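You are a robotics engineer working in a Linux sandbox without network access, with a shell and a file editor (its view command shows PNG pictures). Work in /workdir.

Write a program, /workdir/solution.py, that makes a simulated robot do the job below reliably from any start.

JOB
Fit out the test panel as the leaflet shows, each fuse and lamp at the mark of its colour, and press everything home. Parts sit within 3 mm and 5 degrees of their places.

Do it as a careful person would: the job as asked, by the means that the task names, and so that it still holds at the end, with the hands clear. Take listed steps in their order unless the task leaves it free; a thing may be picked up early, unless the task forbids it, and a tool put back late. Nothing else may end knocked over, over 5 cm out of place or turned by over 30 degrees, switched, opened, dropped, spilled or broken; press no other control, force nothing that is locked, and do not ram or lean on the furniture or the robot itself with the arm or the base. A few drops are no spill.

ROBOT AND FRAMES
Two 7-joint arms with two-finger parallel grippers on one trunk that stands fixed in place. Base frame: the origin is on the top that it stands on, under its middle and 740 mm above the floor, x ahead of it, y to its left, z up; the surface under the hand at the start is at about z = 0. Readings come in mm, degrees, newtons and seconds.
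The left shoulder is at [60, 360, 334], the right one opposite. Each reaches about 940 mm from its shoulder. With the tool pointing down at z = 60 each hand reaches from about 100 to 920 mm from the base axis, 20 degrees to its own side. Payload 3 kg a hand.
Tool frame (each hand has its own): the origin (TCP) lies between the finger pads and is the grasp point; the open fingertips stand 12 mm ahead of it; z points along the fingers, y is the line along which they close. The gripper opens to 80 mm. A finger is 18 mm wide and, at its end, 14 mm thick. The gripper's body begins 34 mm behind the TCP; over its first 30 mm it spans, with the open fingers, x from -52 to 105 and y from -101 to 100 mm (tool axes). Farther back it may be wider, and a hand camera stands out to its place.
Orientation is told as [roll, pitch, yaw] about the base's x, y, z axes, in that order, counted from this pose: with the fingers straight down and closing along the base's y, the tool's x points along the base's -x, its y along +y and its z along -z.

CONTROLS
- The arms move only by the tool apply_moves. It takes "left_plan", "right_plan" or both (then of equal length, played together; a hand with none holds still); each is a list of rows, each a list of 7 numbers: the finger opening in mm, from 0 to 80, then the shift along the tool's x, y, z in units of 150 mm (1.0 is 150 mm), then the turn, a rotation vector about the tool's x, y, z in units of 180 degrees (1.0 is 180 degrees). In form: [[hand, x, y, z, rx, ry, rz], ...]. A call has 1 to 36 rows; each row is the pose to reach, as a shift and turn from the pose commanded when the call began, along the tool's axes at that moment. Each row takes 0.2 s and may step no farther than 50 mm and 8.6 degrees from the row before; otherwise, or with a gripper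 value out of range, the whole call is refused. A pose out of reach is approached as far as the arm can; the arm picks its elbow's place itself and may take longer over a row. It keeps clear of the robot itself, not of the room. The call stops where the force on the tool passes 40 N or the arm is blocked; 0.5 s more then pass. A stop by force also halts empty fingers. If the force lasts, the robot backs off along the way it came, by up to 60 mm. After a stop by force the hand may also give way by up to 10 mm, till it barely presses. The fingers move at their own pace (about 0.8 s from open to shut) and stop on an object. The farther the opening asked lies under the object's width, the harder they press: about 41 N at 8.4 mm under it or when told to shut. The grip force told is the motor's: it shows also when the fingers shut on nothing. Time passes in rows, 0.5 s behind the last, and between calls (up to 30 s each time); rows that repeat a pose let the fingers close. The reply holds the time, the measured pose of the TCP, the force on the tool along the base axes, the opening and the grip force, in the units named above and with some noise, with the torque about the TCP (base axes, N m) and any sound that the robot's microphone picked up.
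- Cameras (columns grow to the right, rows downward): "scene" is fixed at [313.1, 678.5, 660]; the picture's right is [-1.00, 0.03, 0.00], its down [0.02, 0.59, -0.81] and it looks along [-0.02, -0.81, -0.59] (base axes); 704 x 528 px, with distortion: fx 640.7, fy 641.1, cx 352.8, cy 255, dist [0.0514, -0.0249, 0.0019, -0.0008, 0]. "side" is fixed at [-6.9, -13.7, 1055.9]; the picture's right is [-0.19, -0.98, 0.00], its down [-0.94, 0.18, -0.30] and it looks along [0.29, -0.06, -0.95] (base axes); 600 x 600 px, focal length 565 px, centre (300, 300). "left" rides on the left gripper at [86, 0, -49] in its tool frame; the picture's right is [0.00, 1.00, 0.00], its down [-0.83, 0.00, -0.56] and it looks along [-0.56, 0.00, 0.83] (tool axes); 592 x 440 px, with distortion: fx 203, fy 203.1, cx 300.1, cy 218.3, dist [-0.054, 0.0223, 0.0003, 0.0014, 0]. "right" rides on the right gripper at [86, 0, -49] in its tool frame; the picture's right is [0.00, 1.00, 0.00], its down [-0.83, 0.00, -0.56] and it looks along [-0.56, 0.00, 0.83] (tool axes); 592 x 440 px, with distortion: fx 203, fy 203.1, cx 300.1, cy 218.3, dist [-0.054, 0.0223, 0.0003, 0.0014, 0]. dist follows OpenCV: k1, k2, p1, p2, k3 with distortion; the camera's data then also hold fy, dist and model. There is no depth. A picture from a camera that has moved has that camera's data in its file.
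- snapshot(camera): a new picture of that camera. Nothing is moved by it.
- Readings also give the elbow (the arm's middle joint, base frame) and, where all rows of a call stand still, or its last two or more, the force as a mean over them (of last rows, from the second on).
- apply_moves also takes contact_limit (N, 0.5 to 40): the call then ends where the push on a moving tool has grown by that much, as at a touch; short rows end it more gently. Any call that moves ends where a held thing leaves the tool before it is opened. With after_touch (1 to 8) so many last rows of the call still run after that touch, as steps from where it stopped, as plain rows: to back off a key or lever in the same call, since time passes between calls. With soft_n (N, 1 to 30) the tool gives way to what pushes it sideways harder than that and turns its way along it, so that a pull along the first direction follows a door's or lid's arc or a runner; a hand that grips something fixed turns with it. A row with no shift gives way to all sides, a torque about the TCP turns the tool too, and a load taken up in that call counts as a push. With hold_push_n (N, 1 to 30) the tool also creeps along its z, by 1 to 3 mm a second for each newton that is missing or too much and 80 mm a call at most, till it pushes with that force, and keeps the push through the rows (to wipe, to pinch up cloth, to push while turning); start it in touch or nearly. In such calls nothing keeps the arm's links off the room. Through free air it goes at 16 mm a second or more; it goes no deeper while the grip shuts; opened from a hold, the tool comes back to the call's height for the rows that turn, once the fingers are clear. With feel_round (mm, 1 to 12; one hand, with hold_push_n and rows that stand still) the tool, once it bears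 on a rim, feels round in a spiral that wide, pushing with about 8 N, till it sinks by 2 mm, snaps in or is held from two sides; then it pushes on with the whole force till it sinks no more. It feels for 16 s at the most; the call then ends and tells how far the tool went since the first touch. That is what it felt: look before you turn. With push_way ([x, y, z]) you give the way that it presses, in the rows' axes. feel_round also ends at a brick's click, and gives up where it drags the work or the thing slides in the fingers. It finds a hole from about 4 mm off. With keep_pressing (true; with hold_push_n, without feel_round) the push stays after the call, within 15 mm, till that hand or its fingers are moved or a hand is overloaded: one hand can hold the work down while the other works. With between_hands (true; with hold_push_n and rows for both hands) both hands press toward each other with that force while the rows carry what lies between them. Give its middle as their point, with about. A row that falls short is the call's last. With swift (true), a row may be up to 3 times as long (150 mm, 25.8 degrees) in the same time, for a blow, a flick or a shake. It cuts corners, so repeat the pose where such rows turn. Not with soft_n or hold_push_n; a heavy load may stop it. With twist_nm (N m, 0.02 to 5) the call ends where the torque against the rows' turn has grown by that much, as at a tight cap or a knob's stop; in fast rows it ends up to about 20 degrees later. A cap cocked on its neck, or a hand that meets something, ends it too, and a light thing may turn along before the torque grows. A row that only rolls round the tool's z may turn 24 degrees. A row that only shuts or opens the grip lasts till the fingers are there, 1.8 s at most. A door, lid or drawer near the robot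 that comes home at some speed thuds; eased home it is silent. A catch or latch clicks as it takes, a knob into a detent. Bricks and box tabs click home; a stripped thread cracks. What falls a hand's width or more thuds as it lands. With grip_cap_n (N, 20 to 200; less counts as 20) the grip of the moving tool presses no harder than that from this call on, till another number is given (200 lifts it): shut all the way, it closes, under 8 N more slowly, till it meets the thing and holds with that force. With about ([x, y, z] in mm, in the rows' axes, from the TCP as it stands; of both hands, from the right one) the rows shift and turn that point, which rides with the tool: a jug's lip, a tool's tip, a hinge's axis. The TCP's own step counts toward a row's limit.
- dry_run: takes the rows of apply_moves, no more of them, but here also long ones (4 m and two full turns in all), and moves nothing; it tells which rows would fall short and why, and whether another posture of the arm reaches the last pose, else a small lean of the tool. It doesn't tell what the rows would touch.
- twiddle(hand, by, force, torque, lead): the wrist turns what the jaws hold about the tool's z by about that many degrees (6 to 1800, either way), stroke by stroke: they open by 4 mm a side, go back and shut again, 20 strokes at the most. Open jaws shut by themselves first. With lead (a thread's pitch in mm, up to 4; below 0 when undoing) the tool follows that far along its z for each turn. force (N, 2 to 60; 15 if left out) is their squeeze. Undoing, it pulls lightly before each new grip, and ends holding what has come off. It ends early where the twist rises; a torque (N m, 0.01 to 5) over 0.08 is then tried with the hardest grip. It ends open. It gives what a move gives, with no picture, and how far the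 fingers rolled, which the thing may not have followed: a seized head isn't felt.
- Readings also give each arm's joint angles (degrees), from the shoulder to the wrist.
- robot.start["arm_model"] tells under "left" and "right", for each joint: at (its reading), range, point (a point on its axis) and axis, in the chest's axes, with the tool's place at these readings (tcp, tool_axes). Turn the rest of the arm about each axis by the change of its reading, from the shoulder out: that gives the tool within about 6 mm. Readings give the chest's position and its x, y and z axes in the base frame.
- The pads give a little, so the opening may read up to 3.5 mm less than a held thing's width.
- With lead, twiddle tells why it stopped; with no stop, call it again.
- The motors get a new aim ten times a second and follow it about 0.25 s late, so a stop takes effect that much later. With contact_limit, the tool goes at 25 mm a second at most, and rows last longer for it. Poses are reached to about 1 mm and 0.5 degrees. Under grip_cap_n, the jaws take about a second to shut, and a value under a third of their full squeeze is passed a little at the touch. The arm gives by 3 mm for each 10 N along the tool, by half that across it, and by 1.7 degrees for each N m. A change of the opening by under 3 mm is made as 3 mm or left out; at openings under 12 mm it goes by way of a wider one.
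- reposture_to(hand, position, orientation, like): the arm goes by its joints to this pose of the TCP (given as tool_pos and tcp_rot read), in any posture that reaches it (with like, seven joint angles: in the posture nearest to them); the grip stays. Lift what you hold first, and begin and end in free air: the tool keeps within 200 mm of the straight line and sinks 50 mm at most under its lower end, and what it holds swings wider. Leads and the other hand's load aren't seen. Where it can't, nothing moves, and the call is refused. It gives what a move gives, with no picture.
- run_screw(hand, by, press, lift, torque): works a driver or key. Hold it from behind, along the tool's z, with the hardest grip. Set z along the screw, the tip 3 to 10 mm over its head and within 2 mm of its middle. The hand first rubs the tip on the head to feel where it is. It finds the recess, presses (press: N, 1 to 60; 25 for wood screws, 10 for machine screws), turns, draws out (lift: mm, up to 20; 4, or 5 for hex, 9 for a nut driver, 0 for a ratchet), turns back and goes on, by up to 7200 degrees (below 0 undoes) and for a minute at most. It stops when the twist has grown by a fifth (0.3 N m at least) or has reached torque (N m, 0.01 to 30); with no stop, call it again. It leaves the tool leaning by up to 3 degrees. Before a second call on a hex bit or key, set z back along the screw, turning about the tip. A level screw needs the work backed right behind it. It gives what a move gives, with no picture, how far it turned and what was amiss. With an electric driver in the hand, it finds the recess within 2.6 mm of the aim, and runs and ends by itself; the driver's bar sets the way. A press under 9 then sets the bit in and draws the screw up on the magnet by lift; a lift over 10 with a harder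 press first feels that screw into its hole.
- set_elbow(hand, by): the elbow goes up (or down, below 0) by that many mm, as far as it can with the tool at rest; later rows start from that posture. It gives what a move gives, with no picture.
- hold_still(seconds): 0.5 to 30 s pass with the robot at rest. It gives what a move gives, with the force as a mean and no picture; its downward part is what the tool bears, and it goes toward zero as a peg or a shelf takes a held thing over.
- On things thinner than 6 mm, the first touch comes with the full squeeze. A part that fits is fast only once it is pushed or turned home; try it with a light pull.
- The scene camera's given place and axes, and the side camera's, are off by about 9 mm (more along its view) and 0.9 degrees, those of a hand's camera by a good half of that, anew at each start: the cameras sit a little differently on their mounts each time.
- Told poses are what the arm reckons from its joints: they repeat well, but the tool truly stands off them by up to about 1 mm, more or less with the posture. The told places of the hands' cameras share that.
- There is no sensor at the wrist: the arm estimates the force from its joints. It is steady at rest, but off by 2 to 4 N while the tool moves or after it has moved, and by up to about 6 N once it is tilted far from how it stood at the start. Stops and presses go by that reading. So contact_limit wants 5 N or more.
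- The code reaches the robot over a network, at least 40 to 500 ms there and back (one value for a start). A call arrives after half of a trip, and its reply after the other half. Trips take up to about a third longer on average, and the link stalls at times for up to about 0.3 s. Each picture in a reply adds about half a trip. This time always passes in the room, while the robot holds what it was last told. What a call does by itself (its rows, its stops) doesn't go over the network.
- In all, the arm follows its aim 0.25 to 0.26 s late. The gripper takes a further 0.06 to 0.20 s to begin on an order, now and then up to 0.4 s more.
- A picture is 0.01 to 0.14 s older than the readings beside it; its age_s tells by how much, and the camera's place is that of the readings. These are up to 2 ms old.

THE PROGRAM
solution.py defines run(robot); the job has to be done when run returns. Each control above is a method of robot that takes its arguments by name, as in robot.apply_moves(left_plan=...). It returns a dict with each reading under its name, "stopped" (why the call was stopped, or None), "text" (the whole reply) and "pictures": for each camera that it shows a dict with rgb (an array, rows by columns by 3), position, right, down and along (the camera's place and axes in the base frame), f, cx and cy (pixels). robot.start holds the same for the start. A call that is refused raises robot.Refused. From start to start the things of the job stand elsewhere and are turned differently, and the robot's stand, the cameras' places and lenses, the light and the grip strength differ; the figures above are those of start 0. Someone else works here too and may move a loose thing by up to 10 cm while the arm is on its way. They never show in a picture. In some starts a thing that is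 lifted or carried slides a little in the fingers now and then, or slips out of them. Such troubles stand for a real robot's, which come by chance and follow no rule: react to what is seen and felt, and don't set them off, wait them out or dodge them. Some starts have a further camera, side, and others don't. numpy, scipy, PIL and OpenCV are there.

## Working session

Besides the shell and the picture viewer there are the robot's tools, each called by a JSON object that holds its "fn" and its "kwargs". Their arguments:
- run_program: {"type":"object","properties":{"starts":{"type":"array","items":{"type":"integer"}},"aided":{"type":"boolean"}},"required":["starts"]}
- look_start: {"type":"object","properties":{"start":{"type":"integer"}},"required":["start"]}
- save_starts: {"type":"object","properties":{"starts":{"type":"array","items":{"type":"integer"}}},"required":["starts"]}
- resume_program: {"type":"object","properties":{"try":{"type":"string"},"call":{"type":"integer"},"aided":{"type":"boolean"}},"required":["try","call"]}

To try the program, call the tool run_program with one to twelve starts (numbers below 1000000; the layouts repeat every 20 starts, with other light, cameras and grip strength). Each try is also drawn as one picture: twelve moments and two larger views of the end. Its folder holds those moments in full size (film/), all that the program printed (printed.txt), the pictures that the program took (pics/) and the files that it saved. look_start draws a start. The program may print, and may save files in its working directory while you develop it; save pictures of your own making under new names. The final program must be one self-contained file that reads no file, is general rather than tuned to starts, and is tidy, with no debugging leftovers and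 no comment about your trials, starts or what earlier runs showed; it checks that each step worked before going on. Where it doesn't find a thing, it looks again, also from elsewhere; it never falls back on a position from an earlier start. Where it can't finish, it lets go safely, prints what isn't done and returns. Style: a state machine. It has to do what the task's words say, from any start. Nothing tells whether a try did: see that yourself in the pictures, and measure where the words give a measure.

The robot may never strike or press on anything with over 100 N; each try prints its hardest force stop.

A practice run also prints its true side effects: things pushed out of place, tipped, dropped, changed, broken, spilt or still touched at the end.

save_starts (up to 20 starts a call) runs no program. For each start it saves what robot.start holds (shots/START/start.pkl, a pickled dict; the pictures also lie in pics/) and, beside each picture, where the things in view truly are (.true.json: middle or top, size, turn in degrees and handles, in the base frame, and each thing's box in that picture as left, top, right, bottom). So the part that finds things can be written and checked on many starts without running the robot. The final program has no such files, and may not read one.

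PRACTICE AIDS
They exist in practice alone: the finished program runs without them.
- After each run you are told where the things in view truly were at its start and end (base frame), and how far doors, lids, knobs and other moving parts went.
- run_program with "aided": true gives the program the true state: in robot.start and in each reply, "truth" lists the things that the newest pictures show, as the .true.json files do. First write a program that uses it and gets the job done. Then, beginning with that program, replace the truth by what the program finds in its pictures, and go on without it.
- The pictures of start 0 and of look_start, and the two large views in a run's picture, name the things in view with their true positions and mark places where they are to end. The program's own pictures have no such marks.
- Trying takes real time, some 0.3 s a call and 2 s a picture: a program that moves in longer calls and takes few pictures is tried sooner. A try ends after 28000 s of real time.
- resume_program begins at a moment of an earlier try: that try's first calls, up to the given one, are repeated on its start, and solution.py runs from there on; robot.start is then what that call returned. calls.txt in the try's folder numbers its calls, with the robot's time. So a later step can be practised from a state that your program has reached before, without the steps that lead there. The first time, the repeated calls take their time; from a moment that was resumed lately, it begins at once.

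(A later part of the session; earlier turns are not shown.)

```bash
cd /workdir && cat src/e_arm.py
```

```text
# ---------------------------------------------------------------- moving

class Relief:
    """The heights of known things, as a map with one cell a millimetre."""
    CORNER, SIZE = np.array([-100, -900]), np.array([1000, 1800])

    def __init__(self, bodies):
        self.maps = {0: np.zeros(self.SIZE, np.float32)}
        pieces = [placed(body.pose, solid.points) for body in bodies for solid in body.solids]
        for points in sorted(pieces, key=lambda points: points[:, 2].max()):
            cells = (points[:, :2] - self.CORNER).round().astype(np.int32)
            cv2.fillConvexPoly(self.maps[0], cv2.convexHull(cells[:, ::-1].copy()), float(points[:, 2].max()))

    def under(self, points, margin=0):
        """The greatest height within the margin of each point."""
        if margin not in self.maps:
            self.maps[margin] = cv2.dilate(self.maps[0], np.ones((2 * margin + 1,) * 2, np.uint8))
        cells = (points[..., :2] - self.CORNER).round().astype(int).clip(0, self.SIZE - 1)
        return self.maps[margin][cells[..., 0], cells[..., 1]]

    def gap(self, points, margin):
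        return (points[..., 2] - self.under(points, margin)).min(-1)


class Stuck(Exception):
    """An arm cannot get out of the way."""


class Arm:
    """One arm. `pose` is where its tool reads, `aim` where it is commanded to be."""

    def __init__(self, robot, side):
        self.robot, self.side = robot, side
        self.sign = 1 if side == 'left' else -1
        self.shoulder = np.array([60, 360 * self.sign])
        self.rest = self.lookout(370, 420 * self.sign)
        self.easy = None        # its joint angles when it first came to rest
        self.clicks = 0
        self.read(robot.start)
        self.aim, self.asked = self.pose, min(self.opening, 80)
        picture = robot.start['pictures'][side]
        self.camera = Camera(inv(self.pose) @ camera_frame(picture), np.eye(4), np.ones(3))

    def read(self, reply):
        self.pose = tool_frame(reply[f'{self.side}_tool_pos'], *reply[f'{self.side}_tcp_rot'][::-1])
        self.opening = reply[f'{self.side}_opening']
        self.joints = np.array(reply[f'{self.side}_joint angles'])
        self.stopped = bool(reply['stopped'])
        self.clicks += any(line.startswith('heard') and 'snap' in line for line in reply['text'].splitlines())

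    def rows(self, poses):
        back = inv(self.aim)
        rows = [[self.asked, *(back @ pose)[:3, 3] / 150, *turn_between(self.aim, pose) / 180] for pose in poses]
        return {f'{self.side}_plan': np.array(rows, float).tolist()}

    def play(self, poses, **options):
        """Plays rows. Small misses are mostly noise, so they move the reckoned aim only in part."""
        self.read(self.robot.apply_moves(**self.rows(poses), **options))
        last = poses[-1]
        miss = np.r_[(inv(last) @ self.pose)[:3, 3], turn_between(last, self.pose)]
        self.aim = self.pose if self.stopped or np.abs(miss).max() > 1 else nudged(last, 0.3 * miss, last)

    def move(self, target, step=40, **options):
        """Goes straight to a pose; tells whether it got there."""
        turn = np.abs(tool_angles(target) - tool_angles(self.aim)).sum()
        path = tool_path(self.aim, target, int(max(norm((target - self.aim)[:3, 3]) / step, turn / 7.5)) + 1)
        for leg in np.array_split(np.array(path), len(path) // 22 + 1):
            self.play([*leg, leg[-1]], **options)
            if self.stopped or norm((leg[-1] - self.pose)[:3, 3]) > 6:
                return False
        return norm(turn_between(self.pose, target)) < 3

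    def feel(self, target, step=5, limit=8):
        """As move, but it stops at a touch."""
        return self.move(target, step, contact_limit=limit)

    def rise(self, height):
        return self.move(shifted(self.aim, z=height), step=15)

    def set_fingers(self, opening):
        self.asked = min(opening, 80)
        self.play([self.aim] * 3)

    def push_down(self, force, rows, **options):
        self.play([self.aim] * rows, hold_push_n=force, push_way=(-self.aim[2, :3]).tolist(), **options)

    def ease(self):
        """Takes most of the push off the tool."""
        self.push_down(5, 6, soft_n=3)

    def is_at(self, pose):
        return norm((self.pose - pose)[:3, 3]) < 10 and norm(turn_between(self.pose, pose)) < 5

    def unwind(self):
        """Rises, and goes to rest by its joints, into the posture that it first had there."""
        outward = self.aim[:2, 3] - self.shoulder
        if not self.rise(max(0, self.rest[2, 3] - self.aim[2, 3])):
            self.move(shifted(self.aim, *50 * outward / norm(outward), self.rest[2, 3] - self.aim[2, 3]))
        posture = {} if self.easy is None else {'like': self.easy.tolist()}
        with suppress(self.robot.Refused):
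            self.read(self.robot.reposture_to(hand=self.side, position=self.rest[:3, 3].tolist(),
                                              orientation=tool_angles(self.rest)[::-1].tolist(), **posture))
            self.aim = self.pose

    def reaches(self, stops):
        """Whether the arm could go through these poses in turn."""
        path = [pose for start, end in zip([self.aim, *stops], stops) for pose in tool_path(start, end, 3)]
        try:
            return 'every row is in reach' in self.robot.dry_run(**self.rows(path))['text']
        except self.robot.Refused:
            return False

    def look(self):
        return View(self.robot.snapshot(camera=self.side)['pictures'][self.side], self.camera, self.opening)

    def lookout(self, x, y, z=240):
        return tool_frame((x, y, z), pitch=25)

    def strain(self, tools):
        """How awkward poses of the tool are for this arm; infinite where they are out of the question."""
        yaw, pitch, roll = tool_angles(tools)
        wrist = norm(tools[..., :2, 3] - 300 * tools[..., :2, 2] - self.shoulder, axis=-1)
        across = np.maximum(-self.sign * tools[..., 1, 3] - 90, 0)
        turned = 0.5 * np.abs(pitch - 15) + 0.2 * np.abs(yaw) + np.abs(roll)
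        cost = np.abs(wrist - wrist.clip(330, 620)) + 3 * np.maximum(315 - wrist, 0) + across + turned
        return np.where((np.abs(yaw) < 155) & (-45 < pitch) & (pitch < 75) & (np.abs(roll) < 25), cost, np.inf)


# ---------------------------------------------------------------- planning

SPARE_AT_PLACE = 8      # how much wider than the part the fingers open to let go
LAST_RESORT = 1000      # the cost of a poor grip or a narrow margin, good enough for a detour only


@dataclass
class Route:
    """How a part is to be moved: by which arm, held how, and to which pose."""
    arm: Arm
    grip: np.ndarray        # the tool in the part's frame
    width: float
    opening: float          # of the fingers on their way down
    goal: np.ndarray


def hand_at(tool, opening):
    return placed(tool, hand_points(round(min(opening, 80)))[0])


def crowding(tool, opening, relief):
    """A cost for the hand being close to things; infinite where it would touch them."""
    points = hand_at(tool, opening)
    return next((cost for margin, room, cost in ((6, 4, 0), (3, 2.5, 12), (2, 1, 40), (1, 0.5, LAST_RESORT))
                 if relief.gap(points, margin) > room), np.inf)


def corners_clear(tools, width, relief):
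    """A quick first test of many poses of the hand."""
    corners = np.einsum('nij,kj->nki', tools[:, :3, :3], hand_points(round(width))[1]) + tools[:, None, :3, 3]
    return relief.gap(corners, 1) > 0.5


@lru_cache
def grips_of(kind):
    """Ways to hold a part, by its sides or by its ends: arrays of costs, tool poses in its frame, and widths."""
    holds = [(15 * rank + 4 * abs(x) + 60 * (width > 50), tool_frame((x, 0, height), turn), width)
             for (turn, width), (rank, height), x in product(kind.widths.items(), enumerate(kind.grips), kind.offsets)]
    heights = Body(kind.solids, np.eye(4)).points[:, 2]
    length = np.ptp(heights)
    holds += [(60, frame((0, 0, heights.min() + length / 2), roll=roll), length) for roll in (-90, 90)]
    leans = [(1.5 * back ** 2 + LAST_RESORT * bool(back > 6 or aside), frame(pitch=pitch) @ frame((aside, 0, -back)))
             for pitch, back, aside in product(range(-180, 180, 5), (0, 3, 6, 9), (0, -6, 6))]
    grips = [(cost + extra, hold @ lean, width) for (cost, hold, width), (extra, lean) in product(holds, leans)]
    return tuple(map(np.array, zip(*grips)))


class Planner:
    """Finds the handiest way to move a part.

    `stages` are lists of goals, as (cost, pose). The first is the part's home; a goal of a later stage is a detour
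    and counts only if a way leads on from it to the stage before. reaches(arm, poses) tries a path without moving.
    The search is best-first: each step yields (cost, next step), so slow checks are made only on leading routes.
    """
    MOST_EFFORT = 40000

    def __init__(self, kind, stages, relief, arms, reaches):
        self.kind, self.relief, self.arms, self.reaches = kind, relief, arms, reaches
        self.stages = [tuple(map(np.array, zip(*goals))) for goals in stages]
        self.costs, self.grips, self.widths = grips_of(kind)
        self.place_costs = lru_cache(None)(self.place_costs)
        self.leads_on = lru_cache(None)(self.leads_on)
        self.in_reach = {}
        self.effort = 0

    def route(self, body, stage, failed=()):
        """The best route to a stage, or None. Picks like the `failed` ones, given as (arm, tool), come last."""
        order = count()
        queue = [(0, next(order), self.picks(body, stage, failed))]
        while queue and self.effort < self.MOST_EFFORT:
            self.effort += 1
            step = heapq.heappop(queue)[2]
            if isinstance(step, Route):
                return step
            for cost, onward in step:
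                if cost < (np.inf if stage else LAST_RESORT):
                    heapq.heappush(queue, (cost, next(order), onward))
        return None

    def place_costs(self, stage, arm, grip):
        extras, goals = self.stages[stage]
        return extras + arm.strain(goals @ self.grips[grip])

    def picks(self, body, stage, failed):
        tools = body.pose @ self.grips
        clear = corners_clear(tools, self.widths.min(), self.relief)
        for rank, arm in enumerate(self.arms):
            costs = self.costs + arm.strain(tools) + 10 * rank
            for tool in (tool for other, tool in failed if other is arm):
                costs += 80 * ((tools[:, :3, :3] * tool[:3, :3]).sum((1, 2)) > 2.93)
            for grip in np.flatnonzero(clear & (costs < np.inf)):
                yield costs[grip], self.outlook(costs[grip], body, stage, arm, grip)

    def outlook(self, cost, body, stage, arm, grip):
        yield cost + self.place_costs(stage, arm, grip).min(), self.places(cost, body, stage, arm, grip)

    def places(self, cost, body, stage, arm, grip):
        pick, width, goals = body.pose @ self.grips[grip], self.widths[grip], self.stages[stage][1]
        costs = self.place_costs(stage, arm, grip)
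        fitting = np.flatnonzero(costs < np.inf)
        fitting = fitting[corners_clear(goals[fitting] @ self.grips[grip], width, self.relief)]
        if len(fitting):
            extra, opening = min((crowding(pick, width + spare, self.relief) + extra, min(width + spare, 80))
                                 for spare, extra in ((14, 0), (7, 35), (5, LAST_RESORT)))
            if extra < np.inf and not body.contains(hand_at(pick, opening), 1.5).any():
                for goal in fitting:
                    total, route = cost + extra + costs[goal], Route(arm, self.grips[grip], width, opening, goals[goal])
                    yield total, self.room(total, route, pick, stage, goal)

    def room(self, cost, route, pick, stage, goal):
        cost += crowding(route.goal @ route.grip, route.width + SPARE_AT_PLACE, self.relief)
        yield cost, self.way(cost, route, pick, stage, goal)

    def way(self, cost, route, pick, stage, goal):
        place = route.goal @ route.grip
        if (self.can_go(route.arm, pick) and self.can_go(route.arm, place) and self.can_go(route.arm, pick, place)
                and (stage == 0 or self.leads_on(stage, goal))):
            yield cost, route

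    def can_go(self, arm, *tools):
        """Whether the arm can dip to these poses in turn; poses much alike get the same answer."""
        key = (arm, *np.hstack([np.r_[tool[:3, 3] / 20, tool_angles(tool) / 5] for tool in tools]).round())
        if key not in self.in_reach:
            self.effort += 40
            path = [shifted(tool, z=z) for tool in tools for z in (80, 0, 80)]
            self.in_reach[key] = self.reaches(arm, path[:-1])
        return self.in_reach[key]

    def leads_on(self, stage, goal):
        body = Body(self.kind.solids, self.stages[stage][1][goal])
        self.effort += 200
        return self.route(self.kind.settled(body, self.relief.under(body.middle)), stage - 1) is not None
```

```bash
cd /workdir && cat src/f_job.py
```

```text
# ---------------------------------------------------------------- the job

@dataclass(eq=False)
class Part:
    kind: Kind
    step: int               # of the leaflet
    seat: np.ndarray        # its home in the panel's frame
    body: Body = None       # where it is; None while it is missing
    sure: bool = False      # the way it stands or lies is known well
    home: bool = False
    tries: int = 0
    not_at: list = field(default_factory=list)      # places where a close look did not show it


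def parts_list(marks):
    """The parts in the order of the leaflet's steps."""
    columns = list(zip(COLUMNS, marks))[::-1]
    steps = [[(FUSES[colour], FUSE_X, y) for y, colour in columns],
             [(COVER, FUSE_X, y) for y, _ in columns],
             [(LAMPS[colour], LAMP_X, y) for y, colour in columns],
             [(SMALL_CAN, CAN_X, ROWS[1]), (BIG_CAN, CAN_X, ROWS[0])],
             [(KNOB, *KNOB_AT)],
             [(RELAY, RELAY_X, y) for y in ROWS]]
    return [Part(kind, step, frame((x, y, kind.seated))) for step, places in enumerate(steps) for kind, x, y in places]


class State(Enum):
    SURVEY = auto()
    NEXT_PART = auto()
    SEARCH = auto()
    PLAN = auto()
    APPROACH = auto()
    GRASP = auto()
    LIFT = auto()
    CARRY = auto()
    ALIGN = auto()
    PRESS = auto()
    RELEASE = auto()
    VERIFY = auto()
    SET_DOWN = auto()
    PUT_BACK = auto()
    DROPPED = auto()
    FIND_PANEL_AGAIN = auto()
    FINISH = auto()
    DONE = auto()


SEEN, PLAINLY_SEEN = 0.45, 0.6      # scores of a sighting
MOST_TRIES = 30
LOOKOUTS = ([(340, 160), (380, 300), (340, 440)],
            [(450, 20), (280, 20), (280, 230), (450, 230), (450, 560), (280, 560)])
CALIBRATION_ANGLES = ((0, 15), (-40, 15), (0, 0), (40, 15), (0, 35))


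class Job:
    """The state machine. Each state is the method of its name and returns the next state."""

    def __init__(self, robot):
        self.robot = robot
        self.arms = [Arm(robot, side) for side in ('left', 'right')]
        self.panel = self.board = None
        self.parts, self.holders = [], []
        self.part = self.route = None
        self.homeward = False   # the route ends in the part's socket
        self.held = None        # the pose of the part in the tool frame, while it is in the fingers
        self.lost_near = None   # where a part has just gone missing
        self.failed = []        # picks of the part in work that went wrong
        self.seatings = 0

    def run(self):
        state = State.SURVEY
        while state is not State.DONE:
            try:
                state = getattr(self, state.name.lower())()
            except (self.robot.Refused, Stuck) as trouble:
                print(f'Cannot go on: {trouble}')
                state = State.DONE if state is State.FINISH else State.FINISH

    # ------------------------------------------------------------ what is known

    def others(self, but=None):
        """The panel's fittings and all parts but the one in work, or but the given one."""
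        return [self.panel] + [part.body for part in self.parts if part.body and part is not (but or self.part)]

    def floors(self):
        return [self.board, Body([PLATE], self.panel.pose)]

    def obstacles(self):
        """The things to keep off; beyond the board's far edge the leaflet's slope counts as solid."""
        far = self.board.points[:, 0].max()
        slope = [box(far + 518 + 0.55 * z, 0, 0, z + 10, 1000, 1700) for z in range(0, 260, 10)]
        return self.floors() + self.others() + self.holders + [Body(slope, np.eye(4))]

    def load(self, tool):
        """The held part, with the tool at this pose."""
        return Body(self.part.kind.solids, tool @ self.held)

    def seat(self):
        return self.panel.pose @ self.part.seat

    def goal(self):
        """Where the held part is to go; a socket is taken where it was last seen."""
        if not self.homeward:
            return self.route.goal
        turn = heading((inv(self.seat()) @ self.route.goal)[:3, 0])
        return self.seat() @ frame(yaw=15 * round(turn / 15))

    def goal_tool(self):
        return self.goal() @ inv(self.held)

    def off_seat(self, body):
        """How far a part is beside its home and above it, and by how many degrees it is turned."""
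        local = inv(self.seat()) @ body.pose
        shift = placed(local, body.solids[0].middle) - body.solids[0].middle
        period = self.part.kind.period
        turn = abs(wrapped(heading(local[:3, 0]), period)) if period else 0
        return norm(shift[:2]), shift[2], max(tilt_of(local), turn)

    def move_panel(self, pose):
        for part in self.parts:
            if part.home:
                part.body.pose = pose @ inv(self.panel.pose) @ part.body.pose
        self.panel = Body(self.panel.solids, pose)

    def lose(self, part):
        part.not_at.append(part.body.middle)
        self.lost_near, part.body = part.body.middle, None

    def free_spots(self):
        """Places to set a part down at, on the board or on the table at its ends, as (cost, point)."""
        relief = Relief(self.obstacles())
        half = np.ptp(BOARD.points[:, :2], axis=0) / 2
        grid = [*product(*map(np.linspace, 25 - half, half - 25, (9, 25)), [0]),
                *product((30, 110), (-half[1] - 110, half[1] + 110), [0])]
        grid = placed(self.board.pose, BOARD.middle + grid)
        grid[:, 2] = Relief([self.board]).under(grid)
        room = sum(relief.under(grid, margin) < grid[:, 2] + 1 for margin in range(10, 101, 10))
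        costs = np.where(room > 3, 6 * (10 - room) + 0.04 * norm(grid - self.part.body.middle, axis=1), np.inf)
        spots = []
        while len(spots) < 24 and costs.min() < np.inf:
            spots.append((costs.min(), grid[costs.argmin()]))
            costs[norm(grid - spots[-1][1], axis=1) < 70] = np.inf
        return spots

    def goal_stages(self):
        """Where the part can be taken, as (cost, pose): home, upright on a free spot, or lying on one.

        Where the hand cannot get low enough, it is let go a little above the spot.
        """
        kind, spots = self.part.kind, self.free_spots()
        home = [(0.1 * abs(yaw) * (not kind.period), self.seat() @ frame(yaw=yaw))
                for yaw in ROUND if yaw % (kind.period or 15) == 0]
        upright = [(cost + 10 * fall, frame(spot + (0, 0, fall), yaw))
                   for (cost, spot), yaw, fall in product(spots, ROUND, (0, 6))]
        sides = [shifted(stance, *-Body(kind.solids, stance).points.mean(0)[:2])
                 for stance in kind.stances if 45 < tilt_of(stance) < 135]
        falls = (0, 10, 20) if tilt_of(self.part.body.pose) > 135 else (0,)
        lying = [(cost + 5 * fall, frame(spot + (0, 0, fall), yaw) @ stance)
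                 for (cost, spot), yaw, fall, stance in product(spots[:12], ROUND[::3], falls, sides)]
        return [goals for goals in (home, upright, lying) if goals]

    # ------------------------------------------------------------ moving about

    def use(self, arm):
        """Makes an arm the working one, after parking the other."""
        if arm is not self.arm:
            self.park()
            self.arm = arm

    def park(self):
        arm = self.arm
        if not arm.is_at(arm.rest):
            self.go(arm.rest)
        if not arm.is_at(arm.rest) or np.abs(arm.joints - arm.easy).max() > 25:
            arm.unwind()
        if not arm.is_at(arm.rest):
            raise Stuck(f'the {arm.side} arm cannot be parked')

    def reaches(self, arm, poses):
        self.use(arm)
        return arm.reaches(poses)

    def cross(self, target, rise_only=False):
        """Goes to above a pose, high enough to clear all that is known, with room for a load to slide."""
        arm, part = self.arm, self.part
        height, bodies = target[2, 3], []
        if self.panel:
            bodies = self.obstacles() + ([part.body] if part and part.body and self.held is None else [])
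        relief = Relief(bodies)
        for pose in [arm.aim] + tool_path(arm.aim, target, int(norm((target - arm.aim)[:3, 3]) / 15) + 16):
            height = max(height, pose[2, 3] + 12 - relief.gap(hand_at(pose, max(arm.asked, arm.opening)), 10))
            if self.held is not None:
                height = max(height, pose[2, 3] + 26 - relief.gap(self.load(pose).points, 25))
        if height > arm.aim[2, 3] + 3 and not arm.move(shifted(arm.aim, z=height - arm.aim[2, 3]), step=30):
            return False
        return rise_only or arm.move(shifted(target, z=height - target[2, 3]))

    def travel(self, target):
        """As cross; if the arm runs into its limits, it unwinds and sets out once more."""
        if self.cross(target):
            return True
        if self.arm.stopped:
            return False
        self.arm.unwind()
        return not self.arm.stopped and self.cross(target)

    def go(self, target):
        return self.cross(target) and (self.arm.pose[2, 3] < target[2, 3] + 5 or self.arm.move(target))

    def let_go(self):
        arm, part = self.arm, self.part
        part.body, part.sure, self.held = part.kind.unspun(self.load(arm.pose)), False, None
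        arm.set_fingers(arm.opening + SPARE_AT_PLACE)
        arm.rise(35)

    def look_around(self, stations):
        """Pictures of both hands, each from these stations on its own side."""
        views = []
        for arm in sorted(self.arms, key=lambda arm: arm is not self.arm):
            self.use(arm)
            arm.asked = 80
            for x, y in stations:
                self.go(arm.lookout(x, arm.sign * y))
                views.append(arm.look())
        return views

    def look_over(self, point, height):
        """Pictures of the working hand from three sides of a point."""
        views = []
        for x, y in ((40, -60), (90, 0), (40, 60)):
            self.go(self.arm.lookout(np.clip(point[0] + x, 250, 470), point[1] + y, height))
            views.append(self.arm.look())
        return views

    # ------------------------------------------------------------ looking

    def area_around(self, low, high, margin):
        """The lowest and highest (x, y) to search; it ends at the board's far edge, where the leaflet stands."""
        return low[:2] - margin, np.minimum(high[:2] + margin, (self.board.points[:, 0].max() + 5, np.inf))

    def board_area(self, margin):
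        return self.area_around(self.board.points.min(0), self.board.points.max(0), margin)

    def spot_missing(self, views, area, fallen):
        """Searches the pictures for all missing parts."""
        floor, sightings = Relief(self.floors()), []
        missing = [part for part in self.parts if not part.body]
        known = [self.panel] + [part.body for part in self.parts if part.body]
        for kind in dict.fromkeys(part.kind for part in missing):
            stances = kind.stances if fallen else [frame((0, 0, kind.raised))]
            not_at = [point for part in missing if part.kind is kind for point in part.not_at]
            sightings += [(score - 0.1 * sum(norm(body.middle - point) < 10 for point in not_at), kind, body)
                          for score, body in find_part(kind, views, stances, area, floor.under, known)]
        for score, kind, body in sorted(sightings, key=lambda entry: -entry[0]):
            part = next((part for part in missing if part.kind is kind and not part.body), None)
            free = all(norm(body.middle - other.body.middle) > 18 for other in self.parts if other.body)
            if part and free and score > SEEN:
                part.body, part.sure = body, body.level and not fallen

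    def check_neighbours(self, view):
        """Counts as missing the waiting parts that this picture should show well, but does not."""
        for part in self.parts:
            if part.body and part.sure and not part.home and part is not self.part:
                others = self.others(but=part)
                points = part.body.points
                if norm(part.body.middle - view.pose[:3, 3]) < 260 and view.shows(points, others[1:]).mean() > 0.9:
                    score, body = sighting(part.kind, part.body, [view], others, 3)
                    if score < 0.7 * SEEN or norm(body.middle - part.body.middle) > 6:
                        self.lose(part)

    def follow(self, views):
        """(score, body) of the part in work in close pictures; if there is doubt, all around it is searched."""
        part, others, floor = self.part, self.others(), Relief(self.floors()).under
        score, body = sighting(part.kind, part.body, views, others, 3, floor)
        if not part.sure:
            area = self.area_around(part.body.middle, part.body.middle, 120)
            for rival, elsewhere in find_part(part.kind, views, part.kind.stances, area, floor, others)[:1]:
                if rival > score + 0.04:
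                    return rival, elsewhere
        return score, body

    def measure_held(self, view):
        """Measures how the part sits in the fingers now; tells whether the picture bears that out.

        A slide straight down is tried first; only if that fits badly may the part have shifted and swung too.
        """
        solids, expected = self.part.kind.solids, view.tool @ self.held
        contrast = Contrast(solids, [view], ())
        pivot = frame(view.tool[:3, 3], tool_angles(view.tool)[0])

        def best_of(guesses, spread):
            fits = []
            for slide, swing in guesses:
                guess = Body(solids, nudged(expected, np.array([0, 0, -slide, 0, swing, 0.0]), pivot))
                body, support = fit_pose([view], guess, spread, (), (2.5, 1.5), pivot)
                score = (contrast(body, [view])[0] + 2 * support) / (3 * self.part.kind.plain)
                fits.append((score - 0.04 * bool(slide or swing), body))
            return max(fits, key=lambda fit: fit[0])

        score, body = best_of(product(range(-6, 25, 2), [0]), (0.1, 1, 2, 0.2, 0.3, 0.4))
        if score < 0.7:
            loose_score, loose = best_of(product(range(-6, 25, 6), range(-40, 41, 8)), (2, 1, 2, 1, 5, 1))
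            if loose_score > score + 0.1:
                score, body = loose_score, loose
        if score > 0.7 * SEEN:
            self.held = inv(view.tool) @ body.pose
        return score > 0.7 * SEEN

    def measure_panel(self, view, part):
        """Corrects the panel's place by its fittings around the socket in work; tells whether they are there."""
        blockers, fits = self.others()[1:] + [part], []
        for x, y in product((0, -2.5, 2.5), repeat=2):
            guess = Body(self.panel.solids, shifted(self.panel.pose, x, y))
            panel, support = fit_pose([view], guess, (1.5, 1.5, 0.15, 0.01, 0.01, 0.3), blockers,
                                      pivot=frame(self.seat()[:3, 3]), within=130)
            fits.append((support - 0.03 * bool(x or y), panel))
        support, panel = max(fits, key=lambda fit: fit[0])
        if support > 0.55:
            self.move_panel(panel.pose)
        return support > 0.4

    def calibrate_camera(self, arm):
        self.use(arm)
        for distance in (175, 200):
            views = []
            for yaw, pitch in CALIBRATION_ANGLES:
                tool = tool_frame(self.panel.pose[:3, 3], yaw, pitch)
                aim = arm.camera.seat[:3, 3] + distance * np.array([-0.25, 0, 0.97])
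                self.go(tool @ frame(-aim))
                views.append(arm.look())
            panel, support = calibrate(arm.camera, views, self.panel)
            if support > 0.65:
                self.move_panel(frame(panel.pose[:3, 3], heading(panel.pose[:3, 0])))
                return True
        return False

    # ------------------------------------------------------------ states: finding things

    def survey(self):
        """Finds the panel, calibrates both hand cameras on it, and finds the parts."""
        for arm in self.arms:
            arm.rise(max(0, 280 - arm.pose[2, 3]))
            arm.move(shifted(arm.rest, z=arm.pose[2, 3] - arm.rest[2, 3]))
            if not arm.move(arm.rest):
                arm.unwind()
            arm.easy = arm.joints
        views, found = [], None
        for stations in LOOKOUTS:
            views += self.look_around(stations)
            for arm in self.arms:
                pixels = np.vstack([view.rgb.reshape(-1, 3) for view in views if view.camera is arm.camera])
                arm.camera.white = pixels[pixels[:, 2] >= np.percentile(pixels[:, 2], 97)].mean(0)
            if found := find_panel(views):
                break
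        if not found:
            print('The panel was not found.')
            return State.FINISH
        panel, marks = found
        self.panel = Body(panel.solids, frame((*panel.pose[:2, 3], PANEL_TOP), heading(panel.pose[:3, 0])))
        self.board = Body([BOARD], self.panel.pose)
        self.parts = parts_list(marks)
        for arm in sorted(self.arms, key=lambda arm: arm is not self.arm):
            if not self.calibrate_camera(arm):
                print(f'The {arm.side} camera could not be calibrated.')
                return State.FINISH
        for view in views:
            view.maps.clear()
        self.board.pose = self.panel.pose
        self.spot_missing(views, self.board_area(0), fallen=False)
        self.holders = [Body(part.kind.holder, frame(part.body.pose[:3, 3], heading(self.board.pose[:3, 0])))
                        for part in self.parts if part.body and part.kind.holder]
        return State.NEXT_PART

    def next_part(self):
        """Within a step, a part that is hard to get at waits for the others, which may make room."""
        waiting = [part for part in self.parts if not part.home]
        self.part = min(waiting, key=lambda part: (part.step, part.tries), default=None)
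        self.failed.clear()
        return State.PLAN if self.part else State.FINISH

    def search(self):
        """Looks for missing parts: near where one was lost, then from more and more places."""
        near, self.lost_near = self.lost_near, None
        if near is not None:
            self.use(min(self.arms, key=lambda arm: norm(near[:2] - arm.shoulder) - 250 * (arm is self.arm)))
            self.arm.asked = 80
            views = self.look_over(near, 170)
            self.check_neighbours(views[1])
            self.lost_near = None
            self.spot_missing(views, self.area_around(near, near, 170), fallen=True)
        for stations, margin in zip(LOOKOUTS, (100, 300)):
            if not all(part.body for part in self.parts):
                self.spot_missing(self.look_around(stations), self.board_area(margin), fallen=True)
        if self.part.body:
            return State.PLAN
        print(f'The {self.part.kind.name} was not found.')
        return State.FINISH

    def find_panel_again(self):
        """The panel is not where it was: finds it from above, with the part still in hand."""
        self.part.tries += 1
        back = inv(self.panel.pose)
        fitted = [Body(part.kind.solids, back @ part.body.pose) for part in self.parts if part.home]
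        found = find_panel(self.look_over(placed(self.panel.pose, (MARK_X, COLUMNS[1], 0)), 220), fitted)
        if found:
            pose = found[0].pose
            self.move_panel(frame((*pose[:2, 3], self.panel.pose[2, 3]), heading(pose[:3, 0])))
        if self.arm.opening < 5:
            return State.DROPPED
        return State.CARRY if self.part.tries < MOST_TRIES else State.PUT_BACK

    # ------------------------------------------------------------ states: taking a part

    def plan(self):
        """Chooses the route: home if possible, else a detour that stands the part up or brings it to more room."""
        part = self.part
        part.tries += 1
        if part.tries > MOST_TRIES:
            return State.FINISH
        if not part.body or self.lost_near is not None:
            return State.SEARCH
        stages, relief = self.goal_stages(), Relief(self.obstacles())
        arms = sorted(self.arms, key=lambda arm: arm is not self.arm)
        for stage in range(int(tilt_of(part.body.pose) > 45), len(stages)):
            self.route = Planner(part.kind, stages, relief, arms, self.reaches).route(part.body, stage, self.failed)
            if self.route:
                self.homeward = stage == 0
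                self.use(self.route.arm)
                return State.APPROACH
        self.park()
        self.lose(part)
        part.tries += 4
        return State.NEXT_PART

    def pick_failed(self):
        self.failed.append((self.arm, self.part.body.pose @ self.route.grip))
        return State.PLAN

    def approach(self):
        """Hovers over the part and looks, until it is seen where the hand expects it."""
        arm, part = self.arm, self.part
        planned = part.body
        arm.asked = self.route.opening
        for _ in range(8):
            pick = part.body.pose @ self.route.grip
            yaw, pitch, _ = tool_angles(pick)
            hover = tool_frame(pick[:3, 3] + (0, 0, 30), yaw, max(pitch, 5))
            if not self.travel(hover):
                return self.pick_failed()
            views = [arm.look()]
            for side in () if part.sure and part.body.level else (-30, 30):
                self.cross(hover @ frame((0, side, 0)))
                views.append(arm.look())
            score, body = self.follow(views)
            off = norm(body.middle - part.body.middle)
            self.check_neighbours(views[0])
            if len(views) == 1 and (score < PLAINLY_SEEN or off > 5):
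                part.sure = False
                continue
            if score < SEEN:
                self.lose(part)
                return State.PLAN
            part.body, part.sure = body, True
            moved = norm(body.middle - planned.middle) > 5 or norm(turn_between(body.pose, planned.pose)) > 6
            if moved or self.lost_near is not None:
                return State.PLAN
            if off < 1.5:
                return State.GRASP
        return State.PLAN

    def grasp(self):
        """Goes down round the part, looks once more, and shuts the fingers."""
        arm, part, route = self.arm, self.part, self.route
        target = part.body.pose @ route.grip
        if not self.travel(shifted(target, z=30)):
            return self.pick_failed()
        height = arm.aim[2, 3]
        if arm.feel(target, limit=10):
            score, body = sighting(part.kind, part.body, [arm.look()], self.others(), 0.7)
            seen = score > 0.7 * SEEN and norm(body.middle - part.body.middle) < 2
            if seen or self.failed:
                arm.set_fingers(0)
                if -4 < arm.opening - route.width < 2.5:
                    return self.taken(body if seen else part.body)
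                arm.set_fingers(route.opening)
        arm.rise(height - arm.aim[2, 3])
        part.sure = False
        return self.pick_failed()

    def taken(self, body):
        """Notes how the part is held. One that stands in its socket already is pressed without lifting it."""
        self.held = inv(self.arm.pose) @ body.pose
        self.held[1, 3] -= placed(self.held, self.route.grip[:3, 3])[1]
        self.seatings = 0
        beside, above, turn = self.off_seat(body)
        started = self.homeward and beside < 2 and above < self.part.kind.entry and turn < 8
        return State.PRESS if started else State.LIFT

    def lift(self):
        arm = self.arm
        if not arm.feel(shifted(arm.aim, z=18), step=4.5, limit=9) and arm.stopped and arm.opening > 5:
            beside, above, _ = self.off_seat(self.load(arm.pose))
            if self.homeward and beside < 5 and above < self.part.kind.entry:
                return State.PRESS
        if arm.opening > 5:
            self.cross(self.goal_tool(), rise_only=True)
        return self.grip_trouble(arm.look()) or State.CARRY

    def grip_trouble(self, view):
        """The state to go on with if the part is lost, or is not held well enough for its socket; else None."""
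        if self.arm.opening < 5:
            return State.DROPPED
        known = self.measure_held(view)
        return State.PUT_BACK if self.homeward and not known and len(self.failed) < 3 else None

    def carry(self):
        arm = self.arm
        for _ in range(3):
            if self.travel(shifted(self.goal_tool(), z=self.part.kind.entry)):
                return State.ALIGN if self.homeward else State.SET_DOWN
            if trouble := self.grip_trouble(arm.look()):
                return trouble
        return State.PUT_BACK

    # ------------------------------------------------------------ states: fitting it

    def align(self):
        """Lowers the part to just over its socket, measuring both in the same pictures."""
        arm = self.arm
        for _ in range(6):
            view = arm.look()
            if trouble := self.grip_trouble(view):
                return trouble
            if not self.measure_panel(view, self.load(view.tool)):
                return State.FIND_PANEL_AGAIN
            hover = shifted(self.goal_tool(), z=self.part.kind.entry + 5)
            miss = (hover - arm.aim)[:3, 3]
            there = norm(miss[:2]) < 1.5 and abs(miss[2]) < 3
            if not there and (norm(miss[:2]) > 2 or miss[2] > 0):
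                arm.feel(shifted(hover, z=max(0, -miss[2])))
            if arm.feel(hover) and there:
                break
            if arm.stopped and arm.opening > 5:
                arm.rise(8)
        return State.PRESS

    def press(self):
        """Pushes the part in until it is at its depth and, if it is of that sort, has clicked."""
        arm, kind = self.arm, self.part.kind
        arm.clicks = 0
        self.seatings += 1
        arm.feel(shifted(self.goal_tool(), z=-1), step=2.5, limit=6)
        for attempt in range(3):
            if arm.opening < 5:
                return State.DROPPED
            arm.push_down(min(kind.push + 3 * attempt, 30), 14, soft_n=3)
            _, above, _ = self.off_seat(self.load(arm.pose))
            arm.ease()
            if above < 1 and (arm.clicks or not kind.clicks or attempt):
                return State.RELEASE
            if above > 2 and not arm.clicks and attempt < 2:
                arm.rise(3)
                arm.push_down(kind.push, 3, feel_round=3)
        if arm.clicks or self.seatings >= 3:
            return State.RELEASE
        if arm.feel(shifted(self.goal_tool(), z=kind.entry + 8), limit=12) or arm.opening < 5:
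            return State.ALIGN
        return State.RELEASE

    def release(self):
        self.let_go()
        return State.VERIFY

    def verify(self):
        part, view = self.part, self.arm.look()
        self.measure_panel(view, part.body)
        home = Body(part.kind.solids, self.goal())
        body, support = fit_pose([view], home, (0.4, 0.4, 2, 1, 3, 2), self.others(), (3, 2, 1.5))
        beside, above, turn = self.off_seat(body)
        part.home = support > 0.45 and beside < 2.5 and above < 2.5 and turn < 4.5
        if part.home:
            part.body = home
        return State.NEXT_PART if part.home else State.PLAN

    # ------------------------------------------------------------ states: mending and ending

    def lower_until_it_rests(self):
        """Sets the held part down on what is under it, as far as there is room for the hand, and notes it there."""
        arm, relief = self.arm, Relief(self.obstacles())
        way = min(relief.gap(self.load(arm.aim).points, 0) + 8,
                  relief.gap(hand_at(arm.aim, arm.opening + SPARE_AT_PLACE), 1))
        arm.feel(shifted(arm.aim, z=-max(way, 0)), step=3, limit=6)
        self.let_go()

    def set_down(self):
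        """Ends a detour: the part is left on a free spot, to be taken anew."""
        self.measure_held(self.arm.look())
        self.travel(self.goal_tool())
        if self.arm.opening < 5:
            return State.DROPPED
        self.lower_until_it_rests()
        self.failed.clear()
        self.park()
        return State.PLAN

    def put_back(self):
        """Takes a part that is not held well back to where it came from."""
        self.pick_failed()
        self.travel(self.part.body.pose @ self.route.grip)
        if self.arm.opening < 5:
            return State.DROPPED
        self.lower_until_it_rests()
        return State.PLAN

    def dropped(self):
        self.lost_near = self.arm.pose[:3, 3]
        self.held = self.part.body = None
        self.part.not_at.clear()
        self.failed.clear()
        self.arm.rise(40)
        return State.PLAN

    def finish(self):
        """Sets down what is held, clears the hand, and says what is not done."""
        if self.held is not None:
            self.arm.rise(10)
            self.lower_until_it_rests()
        self.park()
        missing = [part.kind.name for part in self.parts if not part.home]
        if missing or not self.parts:
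            print('Not done:', ', '.join(missing) or 'no part was fitted')
        else:
            print('All parts are fitted and pressed home.')
        return State.DONE


def run(robot):
    Job(robot).run()
```

```bash
cd /workdir && cat src/a_geom.py src/b_models.py
```

```text
"""Fits out the test panel: fuses, covers, lamps, capacitors, knob and relays, in the leaflet's order.

Lengths are in mm, angles in degrees, forces in N. Poses are 4 x 4 matrices in the base frame.
"""
import heapq
from contextlib import suppress
from dataclasses import dataclass, field
from enum import Enum, auto
from functools import cached_property, lru_cache
from itertools import count, permutations, product

import cv2
import numpy as np
from scipy.optimize import least_squares
from scipy.spatial import ConvexHull
from scipy.spatial.transform import Rotation

inv, norm = np.linalg.inv, np.linalg.norm
DOWN = np.diag([-1.0, 1.0, -1.0, 1.0])


# ---------------------------------------------------------------- poses

def frame(at=(0, 0, 0), yaw=0, pitch=0, roll=0):
    pose = np.eye(4)
    pose[:3, :3] = Rotation.from_euler('xyz', [roll, pitch, yaw], degrees=True).as_matrix()
    pose[:3, 3] = at
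    return pose


def tool_frame(at, yaw=0, pitch=0, roll=0):
    """A pose of the tool; with all angles zero the fingers point straight down."""
    return frame(at, yaw, pitch, roll) @ DOWN


def tool_angles(pose):
    """Yaw, pitch and roll of a pose of the tool, or of a stack of poses."""
    m = np.moveaxis(pose @ DOWN, (-2, -1), (0, 1))
    return np.degrees([np.arctan2(m[1, 0], m[0, 0]), -np.arcsin(m[2, 0].clip(-1, 1)), np.arctan2(m[2, 1], m[2, 2])])


def tool_path(start, end, steps):
    """So many poses on the straight way to `end`; the hand turns by way of its front."""
    first, last = (np.r_[pose[:3, 3], tool_angles(pose)] for pose in (start, end))
    return [tool_frame(stop[:3], *stop[3:]) for stop in np.linspace(first, last, steps + 1)[1:]]


def shifted(pose, x=0, y=0, z=0):
    moved = pose.copy()
    moved[:3, 3] += (x, y, z)
    return moved


def nudged(pose, change, pivot):
    """The pose shifted by change[:3] and turned by the rotation vector change[3:], both in the pivot's frame."""
    step = np.eye(4)
    step[:3, :3] = cv2.Rodrigues(np.radians(change[3:]))[0]
    step[:3, 3] = change[:3]
    return pivot @ step @ inv(pivot) @ pose


def placed(pose, points):
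    return np.asarray(points, float) @ pose[:3, :3].T + pose[:3, 3]


def turn_between(a, b):
    return Rotation.from_matrix(a[:3, :3].T @ b[:3, :3]).as_rotvec(degrees=True)


def tilt_of(pose):
    return np.degrees(np.arccos(np.clip(pose[2, 2], -1, 1)))


def wrapped(angle, period=360):
    return (angle + period / 2) % period - period / 2


def heading(direction):
    return np.degrees(np.arctan2(direction[1], direction[0]))


# ---------------------------------------------------------------- shapes

class Solid:
    """A convex piece spanned by rings of points; `rims` are rings that show as edges inside its outline."""

    def __init__(self, rings, colour=None, rims=(), traced=True):
        self.rings, self.colour, self.rims, self.traced = np.array(rings, float), colour, rims, traced
        self.points = self.rings.reshape(-1, 3)
        self.middle = self.points.mean(0)
        self.radius = norm(self.points - self.middle, axis=1).max()
        flat = len(rings) == 1
        self.planes = None if flat else np.unique(ConvexHull(self.points).equations.round(4), axis=0)

    def moved(self, pose):
        return Solid(placed(pose, self.rings), self.colour, self.rims, self.traced)


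def lathe(x, y, profile, **looks):
    """An upright round solid from (height, radius) pairs; a single pair gives a flat disc."""
    a = np.linspace(0, 2 * np.pi, 28, endpoint=False)
    return Solid([np.c_[x + r * np.cos(a), y + r * np.sin(a), z + 0 * a] for z, r in profile], **looks)


def block(x, y, profile, corner=0.0, **looks):
    """An upright box from (height, length, width) triples, its corners cut off by `corner`."""
    sx, sy = np.repeat([1, -1, -1, 1], 2), np.repeat([1, 1, -1, -1], 2)
    cut = corner * np.array([0, 1, 1, 0, 0, 1, 1, 0])
    return Solid([np.c_[x + sx * (a / 2 - cut), y + sy * (b / 2 - corner + cut), z + 0 * cut]
                  for z, a, b in profile], **looks)


def drum(x, y, low, high, radius, **looks):
    return lathe(x, y, [(low, radius), (high, radius)], **looks)


def box(x, y, low, high, length, width, **looks):
    return block(x, y, [(low, length, width), (high, length, width)], **looks)


@dataclass(eq=False)
class Body:
    solids: list
    pose: np.ndarray
    level: bool = False     # it rests squarely on a floor of known height

    @property
    def middle(self):
        return placed(self.pose, self.solids[0].middle)

    @property
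    def points(self):
        return placed(self.pose, np.vstack([solid.points for solid in self.solids]))

    def contains(self, points, margin):
        local = placed(inv(self.pose), points)
        return np.any([(local @ solid.planes[:, :3].T + solid.planes[:, 3]).max(1) < margin
                       for solid in self.solids if solid.planes is not None], axis=0)


def hidden(points, eye, body, margin):
    """Which of the points are covered by the body, grown by the margin, as seen from the eye."""
    back = inv(body.pose)
    eye = placed(back, eye)
    sight = placed(back, points) - eye
    length = norm(sight, axis=1)
    sight /= length[:, None]
    covered = np.zeros(len(points), bool)
    for solid in body.solids:
        if solid.planes is None:
            continue
        centre = solid.middle - eye
        near = np.flatnonzero(centre @ centre - (sight @ centre) ** 2 < (solid.radius + 3) ** 2)
        if len(near):
            slope = sight[near] @ solid.planes[:, :3].T + 1e-12
            cross = (margin - solid.planes[:, :3] @ eye - solid.planes[:, 3]) / slope
            enter = np.where(slope < 0, cross, -np.inf).max(1)
            leave = np.where(slope > 0, cross, np.inf).min(1)
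            covered[near] |= (enter < leave) & (enter < length[near]) & (enter > 0)
    return covered


@lru_cache
def hand_solids(opening):
    """The fingers and the gripper's body in the tool frame."""
    solids = [box(0, 0, -90, -34, 42, 202), box(-36, 0, -100, -37, 32, 44), box(80, 0, -75, -34, 50, 50),
              box(0, 0, -290, -100, 110, 110, corner=30)]
    for side in (-1, 1):
        def section(z, inner, outer, width):
            return [(x * width / 2, side * (opening / 2 + y), z) for x in (-1, 1) for y in (inner, outer)]
        solids += [Solid([section(12, 0, 13.5, 18), section(-8, 0, 16, 18)]),
                   Solid([section(-6, 5, 16, 20), section(-34, 22, 36, 22)])]
    return solids


@lru_cache
def hand_points(opening):
    """Points all over the hand's surface, and the few of them that are its outermost corners."""
    points = []
    for solid in hand_solids(opening):
        corners = solid.points[ConvexHull(solid.points).simplices]
        for a, b, c in corners:
            u, v = np.meshgrid(*(np.linspace(0, 1, int(norm(side) / 5) + 2) for side in (b - a, c - a)))
            inside = u + v < 1.001
            points.append(a + np.outer(u[inside], b - a) + np.outer(v[inside], c - a))
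    points = np.vstack(points)
    corners = np.vstack([solid.points for solid in hand_solids(opening)])
    return (points[np.unique((points / 2.5).round(), axis=0, return_index=True)[1]],
            corners[ConvexHull(corners).vertices])


COLOURS = ('red', 'yellow', 'blue')
COLUMNS = (122, 64, 6)
MARK_X, FUSE_X, LAMP_X, CAN_X, RELAY_X = 20, -40, 58, 58, -62
ROWS = (-58, -122)
KNOB_AT = (-2, -90)
BOARD_TOP, PANEL_TOP = 12, 36
BOARD = box(45, 0, -PANEL_TOP, BOARD_TOP - PANEL_TOP, 310, 780)
PLATE = box(0, 0, BOARD_TOP - PANEL_TOP, -1.5, 189.5, 309.5, corner=1.5)


def fittings(marks):
    """What is on the bare panel, with marks of these colours. Its origin is the middle of the panel's top."""
    solids = [lathe(x, y, [(0.5, 3.5)]) for x, y in product((-87, 87), (-147, 147))]
    for y, colour in zip(COLUMNS, marks):
        solids += [block(MARK_X, y, [(0.4, 24.3, 24.3)], colour=colour),
                   box(FUSE_X, y, 0.5, 9.2, 65.8, 26.8, corner=1.5, colour='white'),
                   lathe(LAMP_X, y, [(13.5, 7.7)]), drum(LAMP_X, y, 0, 13.5, 13.3, traced=False)]
        solids += [box(FUSE_X + x, y, 9, 25, 17, 21, colour='yellow', traced=False) for x in (-22, 22)]
    for y, outer, inner in zip(ROWS, (21.6, 17.1), (17.9, 13.3)):
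        solids += [lathe(CAN_X, y, [(15.2, outer)]), lathe(CAN_X, y, [(15.2, inner)]),
                   drum(CAN_X, y, 0, 15.2, outer, traced=False),
                   box(RELAY_X, y, 0, 11.9, 37.9, 31.9, corner=1.5, colour='white')]
        solids += [lathe(RELAY_X + x, y + side, [(11.9, 2.2)]) for x, side in ((10, 0), (-8, 8), (-8, -8))]
    return solids + [lathe(*KNOB_AT, [(5.2, 12)]), drum(*KNOB_AT, 0, 20, 4.5, traced=False)]


@dataclass(eq=False)
class Kind:
    """A kind of part. Its frame stands at its foot, z up; the first solid is the one it is known by."""
    name: str
    solids: list
    period: int             # it looks alike after a turn of so much about z; 0 if it is round
    widths: dict            # its width between the fingers, by the tool's turn against it
    grips: tuple            # heights of the grasp point over its foot, best first
    seated: float           # height of its foot over the panel when it is home
    entry: float            # how far above home it can first touch its socket
    push: float
    clicks: bool = True
    offsets: tuple = (0,)   # where along its x it can be held
    holder: tuple = ()      # what it is laid out in, in its own frame
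    raised: float = 0       # how far that holds its foot off the board
    fallen: tuple = ()      # (pitch, roll) in which it may lie after a fall
    axis: int = None        # which of its axes it is round about
    plain: float = 1        # how plainly it stands out against wood

    @property
    def stances(self):
        """The poses in which it can rest on a level floor, upright first."""
        poses = [frame(pitch=pitch, roll=roll) for pitch, roll in [(0, 0), *self.fallen]]
        return [shifted(pose, z=-Body(self.solids, pose).points[:, 2].min()) for pose in poses]

    def unspun(self, body):
        """The body with a standard turn about the axis that it is round about; that turn cannot be seen."""
        if self.axis is None:
            return body
        direction = body.pose[:3, self.axis]
        towards, slope = heading(direction), np.degrees(np.arcsin(direction[2].clip(-1, 1)))
        pose = frame(body.middle, towards, 45 * self.axis - slope)
        if self.axis == 2 and abs(slope) > 45:
            pose = pose @ frame(yaw=-np.sign(slope) * towards)
        return Body(body.solids, pose @ frame(-self.solids[0].middle))

    def settled(self, body, ground):
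        """The body in the nearest pose in which it rests squarely, in its holder or on a floor of that height."""
        body, choices = self.unspun(body), []
        for stance in self.stances + [frame((0, 0, self.raised))]:
            axis = 0 if abs(stance[2, 0]) < 0.5 else 2
            pose = frame((0, 0, ground), heading(body.pose[:3, axis]) - heading(stance[:3, axis])) @ stance
            shift = body.middle - placed(pose, self.solids[0].middle)
            choices.append((norm(turn_between(pose, body.pose)) + 2 * abs(shift[2]), shifted(pose, *shift[:2])))
        return Body(body.solids, min(choices, key=lambda choice: choice[0])[1], level=True)


ROUND = range(-180, 180, 15)


def fuse_kind(colour):
    caps = [lathe(0, 0, [(end * 15.5, 6.9), (end * 24.9, 6.9), (end * 25.6, 6)], rims=[0]) for end in (-1, 1)]
    solids = [solid.moved(frame((0, 0, 7), pitch=90)) for solid in [drum(0, 0, -15.5, 15.5, 6.7, colour=colour)] + caps]
    cradle = [box(x, 0, -5, 7, 8, 22, traced=False) for x in (-20, 20)]
    return Kind(f'{colour} fuse', solids, 180, {0: 13, 180: 13, 90: 51, -90: 51}, (13,), 13, 12, 22,
                offsets=(0, -12, 12), holder=cradle, raised=5, axis=0)


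def lamp_kind(colour):
    solids = [lathe(0, 0, [(14, 11.1), (27.7, 11.1), (33, 9.8), (37, 6.6), (38.4, 3)], colour=colour),
              drum(0, 0, 0, 14, 7)]
    return Kind(f'{colour} lamp', solids, 0, dict.fromkeys(ROUND, 21), (31, 27, 21), 1, 14, 20,
                holder=[box(0, 0, 0, 14, 30, 66, traced=False)], fallen=[(90, 0)], axis=2)


def can_kind(name, radius, height, side, top, plain):
    solids = [lathe(0, 0, [(0, radius), (height - 0.9, radius), (height, radius - 0.9)], colour=side),
              lathe(0, 0, [(height + 0.8, radius - 1.5)], colour=top),
              box(0, 0, height, height + 8, 6, 15, traced=False)]
    return Kind(name, solids, 0, dict.fromkeys(ROUND, 2 * radius), (height - 12, height - 7, height / 2),
                0, 16, 20, clicks=False, fallen=[(90, 0)], axis=2, plain=plain)


FUSES = {colour: fuse_kind(colour) for colour in COLOURS}
LAMPS = {colour: lamp_kind(colour) for colour in COLOURS}
BIG_CAN = can_kind('big capacitor', 17.4, 62.3, 'grey', 'brown', 0.7)
SMALL_CAN = can_kind('small capacitor', 12.9, 50.3, 'black', 'maroon', 0.8)
COVER = Kind('fuse cover',
             [block(0, 0, [(0, 72.4, 34.4), (32, 72.4, 34.4), (33, 71.4, 32.4)], corner=1.5, colour='white'),
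              block(0, 0, [(33, 37.2, 14.8), (41.5, 37.2, 14.8), (42.5, 35.2, 12.8)], corner=1, colour='white')],
             180, {0: 34, 180: 34, 90: 72.6, -90: 72.6}, (32, 25, 18), 0, 29, 24, fallen=[(0, 90), (90, 0)])
KNOB = Kind('knob', [lathe(0, 0, [(11.3, 14.1), (13, 16), (21.6, 16), (25.8, 12.2)], colour='red'),
                     drum(0, 0, 0.5, 11.3, 8.8, colour='red')],
            0, dict.fromkeys(ROUND, 31), (20, 25, 16, 12), 10, 11, 22,
            fallen=[(90, 0), (60, 0), (180, 0)], axis=2)
RELAY = Kind('relay',
             [block(0, 0, [(17.2, 33.4, 27.4), (52.3, 33.4, 27.4), (53.1, 31.8, 25.8)], corner=0.8, colour='orange'),
              block(-10.9, 0, [(54.1, 6, 14)], colour='white'), box(0, 0, 11.5, 17.2, 33.4, 27.6, colour='black'),
              box(1, 0, 0, 11, 22, 20, traced=False)],
             360, {0: 27, 180: 27, 90: 33, -90: 33}, (36, 43), 2, 11, 25,
             holder=[box(0, 0, -1, 12, 44, 38, traced=False)], raised=1,
             fallen=[(90, 0), (-90, 0), (0, 90), (0, -90), (180, 0)])
```

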